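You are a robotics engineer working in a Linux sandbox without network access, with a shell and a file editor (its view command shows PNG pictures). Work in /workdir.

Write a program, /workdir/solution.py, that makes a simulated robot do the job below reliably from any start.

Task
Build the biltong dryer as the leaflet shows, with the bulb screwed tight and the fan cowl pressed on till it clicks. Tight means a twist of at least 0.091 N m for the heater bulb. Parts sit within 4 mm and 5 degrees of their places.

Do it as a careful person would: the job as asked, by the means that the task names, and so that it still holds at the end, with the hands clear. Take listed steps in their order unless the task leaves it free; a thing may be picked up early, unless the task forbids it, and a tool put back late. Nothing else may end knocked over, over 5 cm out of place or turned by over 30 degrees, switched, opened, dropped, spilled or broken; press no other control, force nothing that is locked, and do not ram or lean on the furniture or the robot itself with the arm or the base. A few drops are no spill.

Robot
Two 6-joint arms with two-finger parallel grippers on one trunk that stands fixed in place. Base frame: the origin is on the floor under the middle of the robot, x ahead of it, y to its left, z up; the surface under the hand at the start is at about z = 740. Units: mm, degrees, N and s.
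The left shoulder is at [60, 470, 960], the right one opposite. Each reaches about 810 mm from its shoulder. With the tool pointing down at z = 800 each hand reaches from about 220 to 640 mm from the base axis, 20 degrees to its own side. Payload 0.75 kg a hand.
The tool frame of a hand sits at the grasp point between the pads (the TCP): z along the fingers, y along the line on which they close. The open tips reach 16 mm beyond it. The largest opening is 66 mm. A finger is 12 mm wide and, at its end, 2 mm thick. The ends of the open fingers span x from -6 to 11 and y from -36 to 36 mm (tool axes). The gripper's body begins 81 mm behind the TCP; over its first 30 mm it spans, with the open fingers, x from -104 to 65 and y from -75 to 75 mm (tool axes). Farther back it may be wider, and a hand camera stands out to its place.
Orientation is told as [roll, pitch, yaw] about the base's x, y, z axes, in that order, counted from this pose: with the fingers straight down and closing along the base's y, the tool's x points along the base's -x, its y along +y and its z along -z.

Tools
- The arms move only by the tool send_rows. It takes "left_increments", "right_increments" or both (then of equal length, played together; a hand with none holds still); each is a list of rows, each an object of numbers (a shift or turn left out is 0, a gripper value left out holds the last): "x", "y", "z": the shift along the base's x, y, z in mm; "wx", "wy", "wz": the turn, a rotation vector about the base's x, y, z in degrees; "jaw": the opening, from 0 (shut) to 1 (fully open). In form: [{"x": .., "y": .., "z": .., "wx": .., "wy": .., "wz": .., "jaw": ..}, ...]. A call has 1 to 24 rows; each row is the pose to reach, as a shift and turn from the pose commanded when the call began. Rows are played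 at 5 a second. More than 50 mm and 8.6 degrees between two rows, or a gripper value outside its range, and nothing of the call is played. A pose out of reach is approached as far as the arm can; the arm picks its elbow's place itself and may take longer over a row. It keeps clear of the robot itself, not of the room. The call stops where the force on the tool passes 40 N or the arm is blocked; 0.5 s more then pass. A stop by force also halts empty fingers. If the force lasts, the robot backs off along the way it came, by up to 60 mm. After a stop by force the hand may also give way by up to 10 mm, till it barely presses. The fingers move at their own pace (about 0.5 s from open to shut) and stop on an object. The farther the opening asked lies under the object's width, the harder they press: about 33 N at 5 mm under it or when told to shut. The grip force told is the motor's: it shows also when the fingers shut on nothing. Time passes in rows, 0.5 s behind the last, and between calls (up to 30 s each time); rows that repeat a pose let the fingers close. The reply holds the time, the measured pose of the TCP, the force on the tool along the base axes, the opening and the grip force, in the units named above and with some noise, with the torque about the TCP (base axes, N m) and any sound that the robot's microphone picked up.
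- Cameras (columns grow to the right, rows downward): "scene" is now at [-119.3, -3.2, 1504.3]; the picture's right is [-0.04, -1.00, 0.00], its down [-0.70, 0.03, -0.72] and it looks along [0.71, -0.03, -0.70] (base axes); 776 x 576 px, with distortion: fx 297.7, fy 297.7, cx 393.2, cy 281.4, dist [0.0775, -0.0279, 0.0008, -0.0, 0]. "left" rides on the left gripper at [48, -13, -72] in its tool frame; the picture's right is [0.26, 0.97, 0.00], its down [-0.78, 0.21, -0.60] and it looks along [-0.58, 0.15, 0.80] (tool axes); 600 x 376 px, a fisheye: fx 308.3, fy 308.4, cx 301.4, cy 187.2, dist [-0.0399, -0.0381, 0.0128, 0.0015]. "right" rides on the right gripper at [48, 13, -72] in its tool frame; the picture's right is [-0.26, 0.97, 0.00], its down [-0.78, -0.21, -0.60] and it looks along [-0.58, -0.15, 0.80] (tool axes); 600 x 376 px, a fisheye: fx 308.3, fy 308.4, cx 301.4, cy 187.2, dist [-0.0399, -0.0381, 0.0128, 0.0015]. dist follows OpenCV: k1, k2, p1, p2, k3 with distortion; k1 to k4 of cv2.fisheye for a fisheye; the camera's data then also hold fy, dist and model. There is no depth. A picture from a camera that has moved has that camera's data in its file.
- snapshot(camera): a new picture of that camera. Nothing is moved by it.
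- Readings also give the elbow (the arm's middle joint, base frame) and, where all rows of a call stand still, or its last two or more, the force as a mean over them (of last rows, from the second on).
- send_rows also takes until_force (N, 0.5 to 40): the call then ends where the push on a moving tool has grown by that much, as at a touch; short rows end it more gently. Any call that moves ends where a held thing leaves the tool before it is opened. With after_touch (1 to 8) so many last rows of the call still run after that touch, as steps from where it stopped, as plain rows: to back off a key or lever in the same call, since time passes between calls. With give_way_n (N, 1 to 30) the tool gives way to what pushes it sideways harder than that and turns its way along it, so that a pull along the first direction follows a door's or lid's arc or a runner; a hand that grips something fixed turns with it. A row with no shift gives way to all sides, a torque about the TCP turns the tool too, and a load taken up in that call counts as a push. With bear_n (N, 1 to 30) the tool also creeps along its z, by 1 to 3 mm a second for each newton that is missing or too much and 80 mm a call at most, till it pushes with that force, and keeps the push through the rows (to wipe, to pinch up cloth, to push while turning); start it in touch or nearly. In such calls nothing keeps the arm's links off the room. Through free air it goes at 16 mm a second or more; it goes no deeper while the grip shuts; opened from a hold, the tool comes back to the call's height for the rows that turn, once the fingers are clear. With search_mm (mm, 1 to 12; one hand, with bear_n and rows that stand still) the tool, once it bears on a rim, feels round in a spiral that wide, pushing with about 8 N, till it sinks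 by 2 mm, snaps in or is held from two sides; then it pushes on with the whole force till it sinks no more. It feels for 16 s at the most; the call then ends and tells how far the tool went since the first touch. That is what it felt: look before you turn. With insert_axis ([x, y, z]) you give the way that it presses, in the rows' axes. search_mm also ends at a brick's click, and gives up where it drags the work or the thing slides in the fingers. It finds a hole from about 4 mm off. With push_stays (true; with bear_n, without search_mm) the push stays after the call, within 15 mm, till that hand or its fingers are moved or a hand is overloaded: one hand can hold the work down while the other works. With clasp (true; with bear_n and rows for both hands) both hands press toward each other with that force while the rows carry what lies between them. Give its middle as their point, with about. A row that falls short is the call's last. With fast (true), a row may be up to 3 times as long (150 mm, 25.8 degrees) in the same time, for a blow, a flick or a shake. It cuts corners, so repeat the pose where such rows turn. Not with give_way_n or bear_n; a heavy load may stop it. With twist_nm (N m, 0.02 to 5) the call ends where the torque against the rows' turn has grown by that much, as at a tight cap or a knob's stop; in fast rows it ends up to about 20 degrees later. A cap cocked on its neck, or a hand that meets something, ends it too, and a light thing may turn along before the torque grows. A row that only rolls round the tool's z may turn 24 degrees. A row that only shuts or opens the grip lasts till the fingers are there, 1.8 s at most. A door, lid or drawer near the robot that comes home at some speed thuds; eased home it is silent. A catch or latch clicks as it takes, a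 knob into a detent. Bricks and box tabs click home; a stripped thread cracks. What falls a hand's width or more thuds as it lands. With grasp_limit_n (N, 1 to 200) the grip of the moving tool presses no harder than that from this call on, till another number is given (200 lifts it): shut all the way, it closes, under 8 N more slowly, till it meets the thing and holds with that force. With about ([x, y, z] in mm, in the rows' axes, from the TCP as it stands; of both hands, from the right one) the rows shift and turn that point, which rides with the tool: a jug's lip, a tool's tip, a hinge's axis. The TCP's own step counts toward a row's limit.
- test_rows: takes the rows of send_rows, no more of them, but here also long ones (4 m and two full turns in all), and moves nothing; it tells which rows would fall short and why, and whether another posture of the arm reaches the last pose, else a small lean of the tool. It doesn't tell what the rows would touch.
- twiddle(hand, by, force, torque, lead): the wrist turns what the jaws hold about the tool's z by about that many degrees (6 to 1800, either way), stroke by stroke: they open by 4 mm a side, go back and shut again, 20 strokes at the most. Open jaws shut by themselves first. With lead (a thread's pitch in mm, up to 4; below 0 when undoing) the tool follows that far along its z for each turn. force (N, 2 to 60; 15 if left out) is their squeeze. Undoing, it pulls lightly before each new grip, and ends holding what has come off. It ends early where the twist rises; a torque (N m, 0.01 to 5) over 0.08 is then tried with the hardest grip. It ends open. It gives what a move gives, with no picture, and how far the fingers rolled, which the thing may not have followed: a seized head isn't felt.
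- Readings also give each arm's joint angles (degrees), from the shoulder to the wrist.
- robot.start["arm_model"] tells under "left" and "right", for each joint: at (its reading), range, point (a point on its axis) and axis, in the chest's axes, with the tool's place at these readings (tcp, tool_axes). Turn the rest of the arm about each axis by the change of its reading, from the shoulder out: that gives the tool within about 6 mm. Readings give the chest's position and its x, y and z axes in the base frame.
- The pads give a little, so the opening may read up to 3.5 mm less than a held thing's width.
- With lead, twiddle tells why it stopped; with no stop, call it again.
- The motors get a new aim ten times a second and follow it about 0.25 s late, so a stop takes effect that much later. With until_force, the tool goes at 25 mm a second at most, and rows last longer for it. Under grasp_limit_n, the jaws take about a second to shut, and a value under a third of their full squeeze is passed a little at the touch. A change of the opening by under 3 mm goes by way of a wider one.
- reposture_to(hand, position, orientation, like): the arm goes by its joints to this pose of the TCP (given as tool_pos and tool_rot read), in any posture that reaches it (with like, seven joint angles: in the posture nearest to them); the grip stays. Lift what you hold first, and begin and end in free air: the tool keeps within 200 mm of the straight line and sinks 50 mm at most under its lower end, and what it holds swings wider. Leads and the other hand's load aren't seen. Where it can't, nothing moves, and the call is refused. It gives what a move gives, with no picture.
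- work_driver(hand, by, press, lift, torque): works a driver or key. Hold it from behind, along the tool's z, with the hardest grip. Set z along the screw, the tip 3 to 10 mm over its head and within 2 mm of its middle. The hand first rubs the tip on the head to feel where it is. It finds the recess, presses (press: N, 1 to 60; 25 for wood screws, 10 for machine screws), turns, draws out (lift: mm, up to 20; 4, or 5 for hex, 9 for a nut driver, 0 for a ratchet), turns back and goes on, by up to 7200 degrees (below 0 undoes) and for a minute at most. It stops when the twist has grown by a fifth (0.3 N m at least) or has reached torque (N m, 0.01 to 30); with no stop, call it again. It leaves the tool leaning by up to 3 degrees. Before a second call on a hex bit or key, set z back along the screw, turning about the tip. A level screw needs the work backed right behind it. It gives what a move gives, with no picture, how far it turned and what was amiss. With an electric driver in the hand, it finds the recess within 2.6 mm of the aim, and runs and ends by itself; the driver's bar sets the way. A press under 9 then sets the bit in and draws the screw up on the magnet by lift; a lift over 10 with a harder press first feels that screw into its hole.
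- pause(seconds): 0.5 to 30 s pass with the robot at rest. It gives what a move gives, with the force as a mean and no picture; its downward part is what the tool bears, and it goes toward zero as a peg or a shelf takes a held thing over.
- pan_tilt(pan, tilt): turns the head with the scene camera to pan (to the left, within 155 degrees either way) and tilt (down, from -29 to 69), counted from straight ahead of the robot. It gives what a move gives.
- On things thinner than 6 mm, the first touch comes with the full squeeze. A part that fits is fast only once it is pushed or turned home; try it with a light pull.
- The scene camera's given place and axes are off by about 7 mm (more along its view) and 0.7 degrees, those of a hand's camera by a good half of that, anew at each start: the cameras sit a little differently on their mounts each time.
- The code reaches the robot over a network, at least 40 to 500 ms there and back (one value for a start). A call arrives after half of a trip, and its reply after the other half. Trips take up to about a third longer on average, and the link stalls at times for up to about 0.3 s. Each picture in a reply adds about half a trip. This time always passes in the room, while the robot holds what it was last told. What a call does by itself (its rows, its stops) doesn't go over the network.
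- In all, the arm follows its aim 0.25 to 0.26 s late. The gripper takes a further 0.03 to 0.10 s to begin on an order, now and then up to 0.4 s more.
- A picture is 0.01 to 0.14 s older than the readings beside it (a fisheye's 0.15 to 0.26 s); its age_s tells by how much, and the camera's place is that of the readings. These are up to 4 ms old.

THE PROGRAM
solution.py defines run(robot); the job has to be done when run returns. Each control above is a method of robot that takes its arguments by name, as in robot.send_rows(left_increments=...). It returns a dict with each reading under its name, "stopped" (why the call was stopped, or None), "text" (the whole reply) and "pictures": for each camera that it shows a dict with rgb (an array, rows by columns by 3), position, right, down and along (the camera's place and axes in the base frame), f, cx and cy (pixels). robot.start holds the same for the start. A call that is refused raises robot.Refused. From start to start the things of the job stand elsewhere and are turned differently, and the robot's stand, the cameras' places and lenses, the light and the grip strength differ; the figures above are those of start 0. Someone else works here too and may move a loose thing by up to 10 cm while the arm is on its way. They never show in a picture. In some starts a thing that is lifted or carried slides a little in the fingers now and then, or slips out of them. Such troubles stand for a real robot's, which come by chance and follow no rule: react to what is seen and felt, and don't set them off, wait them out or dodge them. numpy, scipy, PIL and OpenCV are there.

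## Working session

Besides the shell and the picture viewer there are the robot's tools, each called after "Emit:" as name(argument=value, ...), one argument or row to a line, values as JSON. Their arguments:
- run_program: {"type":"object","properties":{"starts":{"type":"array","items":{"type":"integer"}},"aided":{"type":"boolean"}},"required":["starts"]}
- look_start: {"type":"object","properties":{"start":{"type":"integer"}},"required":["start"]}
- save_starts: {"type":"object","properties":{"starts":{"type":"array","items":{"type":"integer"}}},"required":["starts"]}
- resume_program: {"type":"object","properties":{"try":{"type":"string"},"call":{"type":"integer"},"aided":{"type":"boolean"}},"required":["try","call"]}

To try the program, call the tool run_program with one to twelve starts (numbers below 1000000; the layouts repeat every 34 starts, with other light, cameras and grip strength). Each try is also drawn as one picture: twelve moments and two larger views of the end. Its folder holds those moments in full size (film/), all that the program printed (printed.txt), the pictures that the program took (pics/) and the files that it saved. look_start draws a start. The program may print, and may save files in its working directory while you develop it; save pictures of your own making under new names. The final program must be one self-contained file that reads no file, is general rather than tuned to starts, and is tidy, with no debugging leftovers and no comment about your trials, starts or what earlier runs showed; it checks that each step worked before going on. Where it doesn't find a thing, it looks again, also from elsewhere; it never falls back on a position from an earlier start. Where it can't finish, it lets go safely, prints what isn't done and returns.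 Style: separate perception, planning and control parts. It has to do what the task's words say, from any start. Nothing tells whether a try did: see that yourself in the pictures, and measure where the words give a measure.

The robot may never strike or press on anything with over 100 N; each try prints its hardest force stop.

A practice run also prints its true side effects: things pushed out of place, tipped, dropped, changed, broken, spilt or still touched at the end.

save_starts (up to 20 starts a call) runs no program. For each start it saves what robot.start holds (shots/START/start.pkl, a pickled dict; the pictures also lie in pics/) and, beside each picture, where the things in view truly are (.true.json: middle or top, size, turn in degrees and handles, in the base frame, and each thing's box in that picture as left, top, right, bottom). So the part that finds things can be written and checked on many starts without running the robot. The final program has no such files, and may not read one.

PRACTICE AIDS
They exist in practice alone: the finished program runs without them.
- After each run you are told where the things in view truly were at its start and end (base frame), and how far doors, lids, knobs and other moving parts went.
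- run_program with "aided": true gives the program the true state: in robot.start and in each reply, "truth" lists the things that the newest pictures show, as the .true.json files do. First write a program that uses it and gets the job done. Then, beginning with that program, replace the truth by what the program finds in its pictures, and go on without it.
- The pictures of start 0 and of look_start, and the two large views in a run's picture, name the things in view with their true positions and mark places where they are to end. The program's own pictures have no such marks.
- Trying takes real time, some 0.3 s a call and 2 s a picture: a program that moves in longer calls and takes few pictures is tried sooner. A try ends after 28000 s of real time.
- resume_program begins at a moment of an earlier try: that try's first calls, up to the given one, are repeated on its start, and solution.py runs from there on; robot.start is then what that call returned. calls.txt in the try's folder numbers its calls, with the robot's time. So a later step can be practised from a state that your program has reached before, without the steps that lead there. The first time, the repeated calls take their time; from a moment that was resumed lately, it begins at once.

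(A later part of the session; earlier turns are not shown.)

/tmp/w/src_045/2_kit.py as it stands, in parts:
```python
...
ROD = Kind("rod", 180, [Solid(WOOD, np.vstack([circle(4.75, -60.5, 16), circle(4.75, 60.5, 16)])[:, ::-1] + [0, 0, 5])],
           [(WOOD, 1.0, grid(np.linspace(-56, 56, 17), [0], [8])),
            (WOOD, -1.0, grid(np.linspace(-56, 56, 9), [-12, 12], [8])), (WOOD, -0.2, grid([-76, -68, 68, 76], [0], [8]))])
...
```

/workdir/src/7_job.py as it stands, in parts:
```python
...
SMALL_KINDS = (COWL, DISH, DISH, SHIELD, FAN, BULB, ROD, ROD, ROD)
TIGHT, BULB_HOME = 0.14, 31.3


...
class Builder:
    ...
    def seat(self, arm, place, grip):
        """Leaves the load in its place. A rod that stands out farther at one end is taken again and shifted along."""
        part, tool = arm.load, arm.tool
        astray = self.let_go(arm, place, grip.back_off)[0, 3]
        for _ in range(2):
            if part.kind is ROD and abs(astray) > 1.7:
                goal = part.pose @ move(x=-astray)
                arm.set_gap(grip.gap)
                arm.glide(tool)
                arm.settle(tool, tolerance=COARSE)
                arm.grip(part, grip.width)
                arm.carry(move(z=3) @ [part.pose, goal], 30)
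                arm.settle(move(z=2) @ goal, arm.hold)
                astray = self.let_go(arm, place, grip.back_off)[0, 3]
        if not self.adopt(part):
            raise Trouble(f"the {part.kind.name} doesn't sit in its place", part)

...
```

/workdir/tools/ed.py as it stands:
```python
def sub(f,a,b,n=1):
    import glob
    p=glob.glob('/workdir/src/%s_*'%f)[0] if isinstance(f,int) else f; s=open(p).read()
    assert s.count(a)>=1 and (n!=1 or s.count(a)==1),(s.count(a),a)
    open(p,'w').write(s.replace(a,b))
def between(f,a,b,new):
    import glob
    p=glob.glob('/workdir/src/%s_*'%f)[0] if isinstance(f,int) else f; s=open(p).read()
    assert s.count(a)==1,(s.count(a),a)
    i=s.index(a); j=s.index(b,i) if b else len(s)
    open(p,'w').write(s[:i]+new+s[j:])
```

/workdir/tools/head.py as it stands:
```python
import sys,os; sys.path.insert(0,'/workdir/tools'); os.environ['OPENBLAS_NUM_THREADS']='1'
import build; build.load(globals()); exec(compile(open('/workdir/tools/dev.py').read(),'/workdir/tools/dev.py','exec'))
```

```bash
cd /workdir; python - <<'EOF'
exec(open('/workdir/tools/ed.py').read())
sub(7,"if part.kind is ROD and abs(astray) > 1.7:","if part.kind is ROD and abs(astray) > ROD_PLAY:")
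sub(7,"TIGHT, BULB_HOME = 0.14, 31.3\n","TIGHT, BULB_HOME, ROD_PLAY = 0.14, 31.3, 1.3\n")
EOF
(timeout 560 python tools/dry.py 0 1 3 4 5 6 7 9 10 23 27 28 2 8 > /tmp/w/o0 2>&1 & timeout 560 python tools/dry.py 11 12 13 14 15 16 17 18 19 20 21 22 24 30 > /tmp/w/o1 2>&1; wait); cat /tmp/w/o0 /tmp/w/o1 | cut -c1-250
```

```text
0 31s cowl>0 dish>2 @372,20,76 bulbR1 dishR5 dishL6 shieR1 postR4 postR0 postR1 postR3 meshL2 meshL15 paneL4 paneL11 rodR4 rodR12 rod>12 rodR7 lidL1 fanR4 cowlL2
1 34s cowl>0 dish>0 rod>1 rod>4 @361,127,4 bulbL3 dishL5 dishL7 shieR2 postR5 postR3 postR2 postL3 meshL0 meshL1 paneL1 paneL4 rodL1 rodL1 rodR7 lidL0 fanR9 cowlL1
3 35s cowl>0 @351,80,93 bulbL1 dishR7 rod>2 dishL12 shieR1 postR5 postR3 postR2 postR1 meshL1 meshL12 paneL3 paneL7 rodR5 rodR6 rod>9 rodL7 lidL1 fanR5 cowlL1
4 29s dish>0 @377,89,0 bulbR2 dishL6 rod>2 dishR7 shieR2 postR6 postR2 postR2 postR2 meshL0 meshL3 paneL3 paneL3 rodR4 rodR5 rodR12 lidL0 fanR6 cowlR6
5 30s rod>3 rod>1 @351,131,-4 bulbR3 dishR8 dishL9 shieR2 postR10 postL5 postR1 postR4 meshL0 meshL1 paneL0 paneL2 rodL0 rodL0 rodR7 lidL0 fanR8 cowlL3
6 33s cowl>0 @331,80,86 bulbR1 rod>4 dishL7 dishR6 shieR1 postR1 postR9 postR5 postR5 meshL0 meshL3 paneL1 paneL1 rodL0 rodR3 rodL4 lidL1 fanR5 cowlL1
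7 30s cowl>0 dish>0 bulb>1 @347,111,90 bulbL0 dishL5 dishR7 shieR2 postR20 postR3 postR2 postR10 meshL0 meshL2 paneL1 paneL2 rodR4 rodL8 rodL10 lidL0 fanR6 cowlL1
9 32s cowl>0 dish>1 bulb>0 @388,104,-12 bulbL0 dishL4 dishR8 shieL0 postR18 postR7 postR3 postR4 meshL0 meshL5 paneL2 paneL3 rodR5 rodR6 rodR7 lidL0 fanR6 cowlL2
10 30s @394,99,-2 bulbL6 dishR7 rod>5 dishL9 shieR2 postR24 postR5 postR5 postR2 meshL0 meshL4 paneL3 paneL7 rodL1 rodR3 rodR6 lidL1 fanR7 cowlR7
23 42s @371,73,76 bulb>11 bulbR2 dishR8 dishL9 shieR1 postR7 postR2 postR2 postR8 meshL0 meshL5 paneL0 paneL2 rodL6 rodL9 rodL13 lidL1 fanR5 cowlL2
27 34s cowl>0 dish>1 @358,91,1 bulbR15 dishL5 rod>2 dishR8 shieR2 postR6 postR3 postR3 postR2 meshL0 meshL1 paneL1 paneL5 rodR3 rodR3 rodL8 lidL0 fanR5 cowlL1
28 17s cowl>0 @373,43,-7 bulbR1 dishR7 dishR7 shieR1 postR3 postR0 postR1 postR2 meshL4 meshL8 paneL5 !(no grip takes the notched pane to its place) FAILED
2 52s cowl>0 dish>1 rod>1 @348,149,-83 bulbL1 dishL4 dishR9 post>0 shieR5 postR5 postR3 postR1 postL5 meshL0 meshL1 paneL2 paneL4 rodL0 rodR9 rod>17 rodL6 lidL0 fanR16 cowlL1
8 35s cowl>1 dish>1 rod>1 @353,64,-1 bulbR1 dishR5 dishR7 shieR1 rod>9 postR4 postR2 postR1 postR2 meshL0 meshL3 paneL2 paneL7 rodL1 rodL2 rodR7 lidL0 fanR4 cowlL2
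11 31s cowl>0 dish>0 @373,120,178 bulbL0 dishL5 dishR11 shieR2 postL5 postR4 postR2 postR2 meshL0 meshL2 paneL4 paneL8 rodR4 rodR9 stand[0. 0.] !(the rod can't be taken anywhere) FAILED
12 28s cowl>0 dish>1 @383,15,-7 post>1 bulbR7 dishL4 dishR6 shieR1 postR3 postR0 postR1 postR1 meshL1 meshL11 paneL3 paneL12 rodR2 rodR6 raker128 raker140 raker146 raker149 raker155 rodR10 lidL1 fanR4 cowlL2
13 37s dish>0 rod>1 @396,95,2 bulbR2 dishL4 dishR8 shieR2 rod>13 postL6 postR4 postR2 postR1 meshL0 meshL3 paneL2 paneL3 rodL0 rodL1 rodL3 lidL0 fanR8 cowlL2
14 24s cowl>0 @371,59,84 bulbR1 dishR6 dishL8 shieR11 postR4 postR3 postR0 postR1 meshL1 meshL11 paneL2 paneL4 rodR3 rodR7 rodR15 lidL1 fanR6 cowlL2
15 26s cowl>0 rod>4 @346,75,0 bulbR1 dishR7 dishL8 shieR1 postR3 postR2 postR1 postR2 meshL1 meshL2 paneL1 paneL2 rodL1 rodR2 rodR6 lidL0 fanR5 cowlL1
16 28s dish>2 @336,168,98 bulbR4 dishL4 dishL6 shieR4 postR7 postR2 postR2 postL3 meshL1 meshL1 paneL2 paneL4 rodL1 rodR13 stand[-29.  16.] rod>10 rodL2 lidL0 fan>0 fanL4 cowlL2
Traceback (most recent call last):
  File "/workdir/src/7_job.py", line 432, in deliver
    self.insert(arm, place)
    ~~~~~~~~~~~^^^^^^^^^^^^
  File "/workdir/src/7_job.py", line 419, in insert
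    self.shop.bring(arm, goal @ move(z=entry.height))
    ~~~~~~~~~~~~~~~^^^^^^^^^^^^^^^^^^^^^^^^^^^^^^^^^^
  File "/workdir/src/7_job.py", line 173, in bring
    self.travel(arm, joints_for(arm.hand, pose @ inv(arm.hold)))
    ~~~~~~~~~~~^^^^^^^^^^^^^^^^^^^^^^^^^^^^^^^^^^^^^^^^^^^^^^^^^
  File "/workdir/src/7_job.py", line 37, in travel
    arm.follow(self.space(arm).path(arm.joints, joints))
               ~~~~~~~~~~~~~~~~~~~~^^^^^^^^^^^^^^^^^^^^
  File "/workdir/src/5_planning.py", line 100, in path
    raise NoWay(f"the {self.hand} arm finds no free way")
NoWay: the left arm finds no free way

During handling of the above exception, another exception occurred:

Traceback (most recent call last):
  File "/workdir/tools/dry.py", line 69, in <module>
    b.go_on()
    ~~~~~~~^^
  File "/workdir/src/7_job.py", line 575, in go_on
    self.add_all(kind)
    ~~~~~~~~~~~~^^^^^^
  File "/workdir/src/7_job.py", line 568, in add_all
    self.add(parts[i], places[j])
    ~~~~~~~~^^^^^^^^^^^^^^^^^^^^^
  File "/workdir/src/7_job.py", line 488, in add
    self.deliver(arm, place)
    ~~~~~~~~~~~~^^^^^^^^^^^^
  File "/workdir/src/7_job.py", line 438, in deliver
    if trouble.thing is self.base:
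       ^^^^^^^^^^^^^
AttributeError: 'NoWay' object has no attribute 'thing'
17 33s @366,116,85 bulbL1 dishL8 dishR8 shieL1 postR9 postR1 postR3 postR10 meshL0 meshL1 paneL0 paneL0 rodL5 rodR7 rodR11 lidL1 fanL5 !(the left arm finds no free way) FAILED
18 32s cowl>0 dish>3 rod>1 @373,93,1 bulbR2 dishL4 dishR6 shieR2 rod>5 postR8 postR4 postR3 postR4 meshL1 meshL2 paneL5 paneL5 rodL1 rodL1 rodR3 lidL0 fanR6 cowlL1
19 34s cowl>0 rod>1 @326,132,-90 bulbR2 dishR8 dishL10 shieR2 postL4 postR6 postR3 postR2 meshL0 meshL1 paneL1 paneL2 rodL0 rodL5 rodR9 lidL0 fanR6 cowlL1
20 41s @361,59,-4 bulbR1 dishR7 rod>4 dishR7 shieR1 rod>11 postR7 postR2 postR2 postR1 meshL0 meshL4 paneL1 paneL4 rodL1 rodR1 rodR4 lidL1 fanR4 cowlL2
21 33s @373,169,4 post>2 post>1 bulbR15 dishL6 dishL7 shieR7 cowl>3 rod>10 postL8 postL0 postL1 postR2 meshL0 meshL0 paneL1 paneL1 rodL0 rodR10 rodR15 lidL0 fan>1 fanL3 cowlL1
22 29s cowl>0 dish>0 @313,122,86 bulbR9 dishL4 dishR7 shieR2 postR7 postR7 postR2 postR1 meshL0 meshL1 paneL0 paneL1 rodR5 rodL5 rodL9 lidL1 fanR6 cowlL1
24 40s cowl>0 bulb>1 @365,123,-2 bulbL0 dishL6 dishR8 shieR3 postR5 postL9 postR2 postR4 meshL0 meshL1 paneL1 paneL1 rodL3 rodR5 rodR6 lidL0 fanR8 cowlL1
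30 36s dish>0 @385,113,82 bulbL2 dishL5 dishR8 shieR2 postR3 postR14 postR4 postL14 meshL0 meshL2 paneL0 paneL1 rodR7 rodL8 rodL8 lidL0 fanR8 cowlL2
```

```bash
cd /workdir; ls; cat tools/dry.py; diff -r /tmp/w/src_045 src
```

```text
pics
runs
shots
solution.py
src
start0
tools
view
# kinematic dry run from survey checkpoints: python tools/dry.py [-v] [-sSEED] starts...
import os,sys,glob,time; os.environ['STDOUT']='1'
exec(open('/workdir/tools/head.py').read())
V='-v' in sys.argv; SEED=([int(a[2:]) for a in sys.argv if a.startswith('-s')]+[0])[0]; rng=np.random.default_rng(SEED)
Arm.push=0.0; Arm.in_command=True
class R:
    n=0
    class Refused(Exception): pass
    def __getattr__(s,n): return lambda **k: dict(stopped=None,text='click')
def put(a,j,noise=0):
    a.reading=j-a.calibration.offsets+rng.normal(0,noise,6)
    if a.load: a.load.pose=a.tool@a.hold
def follow(a,path,speed=170,gap=None,push=0.0):
    assert np.isfinite(path[-1]).all(); put(a,path[-1],.15); a.push=push
    if gap is not None: a.gap=gap
Arm.follow=follow
Arm.settle=lambda a,goal,offset=np.eye(4),tolerance=None: put(a,joints_for(a.hand,goal@inv(offset)),.05)
def sg(a,g): a.gap=min(g,WIDEST_GAP)
Arm.set_gap=sg
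def grip(a,t,w): a.gap=w-1; a.origin=t.pose; a.load,a.hold,a.held_gap=t,inv(a.tool)@t.pose,a.gap
Arm.grip=grip; Arm.play=lambda a,*x,**k: dict(stopped='twist_nm' in k,text='click')
Arm.press=lambda a,*x: setattr(a,'heard_click',True)
Eyes.take=lambda s,c: None
find_in_hand=lambda *a: None; refine=lambda *a,**k: True; fit=lambda *a,**k: []; relate=lambda *a,**k:(np.eye(4),1,1)
Builder.bulb_height=lambda s,a,b: 31
class Outline:
    def __init__(s,*a): s.points=[]
_rk=Workshop.rake
def rake(s,rod):
    h,t=raking_plan(rod,s.all_but(rod)); EV.append('rake%s%d'%(h[0],180-lean(t[0]))); _rk(s,rod); rod.pose=move(*(t[2]-t[1])[:2,3]*.5)@rod.pose
Workshop.rake=rake
_wp=watching_postures
def watching_postures(space,mount,part,goal,dryer,facing):
    r=_wp(space,mount,part,goal,dryer,facing); T=tool_pose(space.hand,np.array(r)); s=unit(goal[:3,3]-(T@mount)[:,:3,3])
    if V: print('   look',part.kind.name,'angle %d'%np.degrees(np.arccos(s[0]@s[1]-1e-9)),'dist',norm(part.pose[:3,3]-(T@mount)[:,:3,3],axis=1).round(),'dip',np.degrees(np.arcsin(-s[:,2])).round(),'base corners',[int((visibility(t@mount,apply(dryer[0].pose,BASE.bulk[0].corners),space.obstacles+hand_pieces(t,66)[:2])>0).sum()) for t in T])
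    return r
Builder.span=lambda *a: np.zeros(2)
Workshop.find_again=lambda *a: None; Workshop.look_for=lambda *a: None
Arm.heard_click=False; Builder.stand_is_shifted=False; Builder.base_is_set=True; Builder.bulb_is_tight=False
EV=[]
for e in ENTRIES.values(): e.play=12
_b=Workshop.fetch
def fetch(s,t,g):
    tr=sys._getframe(1).f_locals['transfer']
    EV.append('%s%s%.0f'%(t.kind.name.split()[-1][:4] if t.kind is not MESH else 'mesh',tr.grip.hand[0].upper() if sys._getframe(1).f_code.co_name=='add' else '>',tr.cost))
    if V: print(EV[-1],desc(t),'tilt %d'%lean(tr.grip.pose),tr.goal[:3,3].round())
    return _b(s,t,g)
Workshop.fetch=fetch
_sl=Workshop.slide
def slide(s,t,r):
    if t.kind is STAND: EV.append('stand%s'%(r[-1]-r[0])[:2,3].round())
    _sl(s,t,r)
Workshop.slide=slide
def _t(self,*a): EV.append('!(%s)'%a[0]); Exception.__init__(self,*a)
Trouble.__init__=_t
def survey_ck(n):
    fs=[f for f in glob.glob('/workdir/runs/*_start*/ck*.pkl') if int(f.split('start')[1].split('/')[0])%34==n and int(f.split('ck')[-1][:-4])<58]
    return sorted(fs,key=lambda f:(f.split('_start')[0],-int(f.split('ck')[-1][:-4])))[-1]
def load(n):
    o=restore(survey_ck(n) if isinstance(n,int) else n,R()); b=o if isinstance(o,Builder) else Builder(o)
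    for a,t in itertools.permutations(b.shop.arms.values()): a.twin=t
    for t in b.shop.things: level(t)
    return b
if __name__=='__main__':
  for n in [a for a in sys.argv[1:] if a[0]!='-']:
    EV.clear(); t=time.time(); b=load(int(n) if n.isdigit() else n)
    try:
        if n.isdigit(): b.set_base(); EV.append('@%d,%d,%d'%(*b.base.pose[:2,3],bearing(b.base.pose[:3,0])))
        b.go_on()
    except Exception as e:
        EV.append('FAILED')
        if V or not isinstance(e,Trouble): traceback.print_exc()
    print(n,'%.0fs'%(time.time()-t),' '.join(EV),flush=True)
diff -r /tmp/w/src_045/4_finding.py src/4_finding.py
132d131
<             thing.note = (score, quality)
239a239,252
> 
> 
> def find_seated(part, place, dryer, pictures, scene):
>     """Lays a part that was left at a place of the dryer on the pictures. Returns how well they show it.
> 
>     Faint edges can lead a wide search astray, so a narrow one is tried as well.
>     """
>     middle, spread = move(*part.kind.bounds.middle), SEATED[part.kind]
>     _, shown, _ = relate(part, part.pose @ middle, spread, dryer, landmarks_for(part.kind, dryer), pictures, scene)
>     found, part.pose = part.pose, dryer[0].pose @ place
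>     shown_near = agreement(fit(pictures, [part], [Freedom([part], part.pose @ middle, spread)], scene, (4, 3, 2, 2)))
>     if shown_near < shown + 0.02:
>         part.pose = found
>     return max(shown, shown_near)
diff -r /tmp/w/src_045/5_planning.py src/5_planning.py
28c28
<                for angle, easy, scale in ((bend, 50, 18), (nod, 45, 18), (room, 16, 8)))
---
>                for angle, easy, scale in ((bend, 50, 18), (bend, 32, 5), (nod, 45, 18), (room, 16, 8)))
727c727
<     FAN: Entry(32, 12.3, [(-4, -4, 18, 1)], [(-4, -4, 10, 1), (3, 3, 8.5, 1)], [(3, 3, 3, 0), (0, 0, 0, 0)],
---
>     FAN: Entry(32, 12.3, [(-4, -4, 18, 1), (-4, -4, 9.5, 1)], [(3, 3, 8.5, 1)], [(3, 3, 3, 0), (0, 0, 0, 0)],
diff -r /tmp/w/src_045/6_control.py src/6_control.py
11c11
< SIDEWAYS = np.array([0.7, 0.7, 10, 1.5, 1.5, 0.8])
---
> SIDEWAYS = np.array([0.7, 0.7, 4, 1.5, 1.5, 0.8])
25a26,29
> def fell_short(reply):
>     return bool(reply["stopped"]) or "out of reach" in reply["text"]
> 
> 
53c57
<         if self.twin and reply["stopped"]:
---
>         if self.twin and fell_short(reply):
84c88
<         """At the start and after any stop, both arms rest without a push, under commands that aren't told."""
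---
>         """At the start and after a move that fell short, both arms rest without a push, under commands that aren't told."""
108c112
<             if self._note(reply)["stopped"]:
---
>             if fell_short(self._note(reply)):
121,122c125,126
<         if reply["stopped"]:
<             raise Trouble(f"the {self.hand} arm met something")
---
>         if fell_short(reply):
>             raise Trouble(f"the {self.hand} arm was stopped on its way")
diff -r /tmp/w/src_045/7_job.py src/7_job.py
9c9
< TIGHT, BULB_HOME = 0.14, 31.3
---
> TIGHT, BULB_HOME, ROD_PLAY = 0.14, 31.3, 1.3
242a243
>                     arm.take_command()
394c395
<             arm.settle(goal, arm.hold, SIDEWAYS)
---
>             arm.settle(displaced(part.pose, difference(goal, part.pose) * [1, 1, 0, 0, 0, 1]), arm.hold, SIDEWAYS)
444,447c445,447
<         part.pose, landmarks = self.base.pose @ place, landmarks_for(part.kind, self.dryer)
<         _, shown, _ = relate(part, part.pose @ move(*part.kind.bounds.middle), SEATED[part.kind], self.dryer, landmarks,
<                              self.look_from_both(arm, landmarks), shop.things)
<         if shown < 0.25:
---
>         part.pose = self.base.pose @ place
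>         pictures = self.look_from_both(arm, landmarks_for(part.kind, self.dryer))
>         if find_seated(part, place, self.dryer, pictures, shop.things) < 0.25:
456c456
<             if part.kind is ROD and abs(astray) > 1.7:
---
>             if part.kind is ROD and abs(astray) > ROD_PLAY:
```

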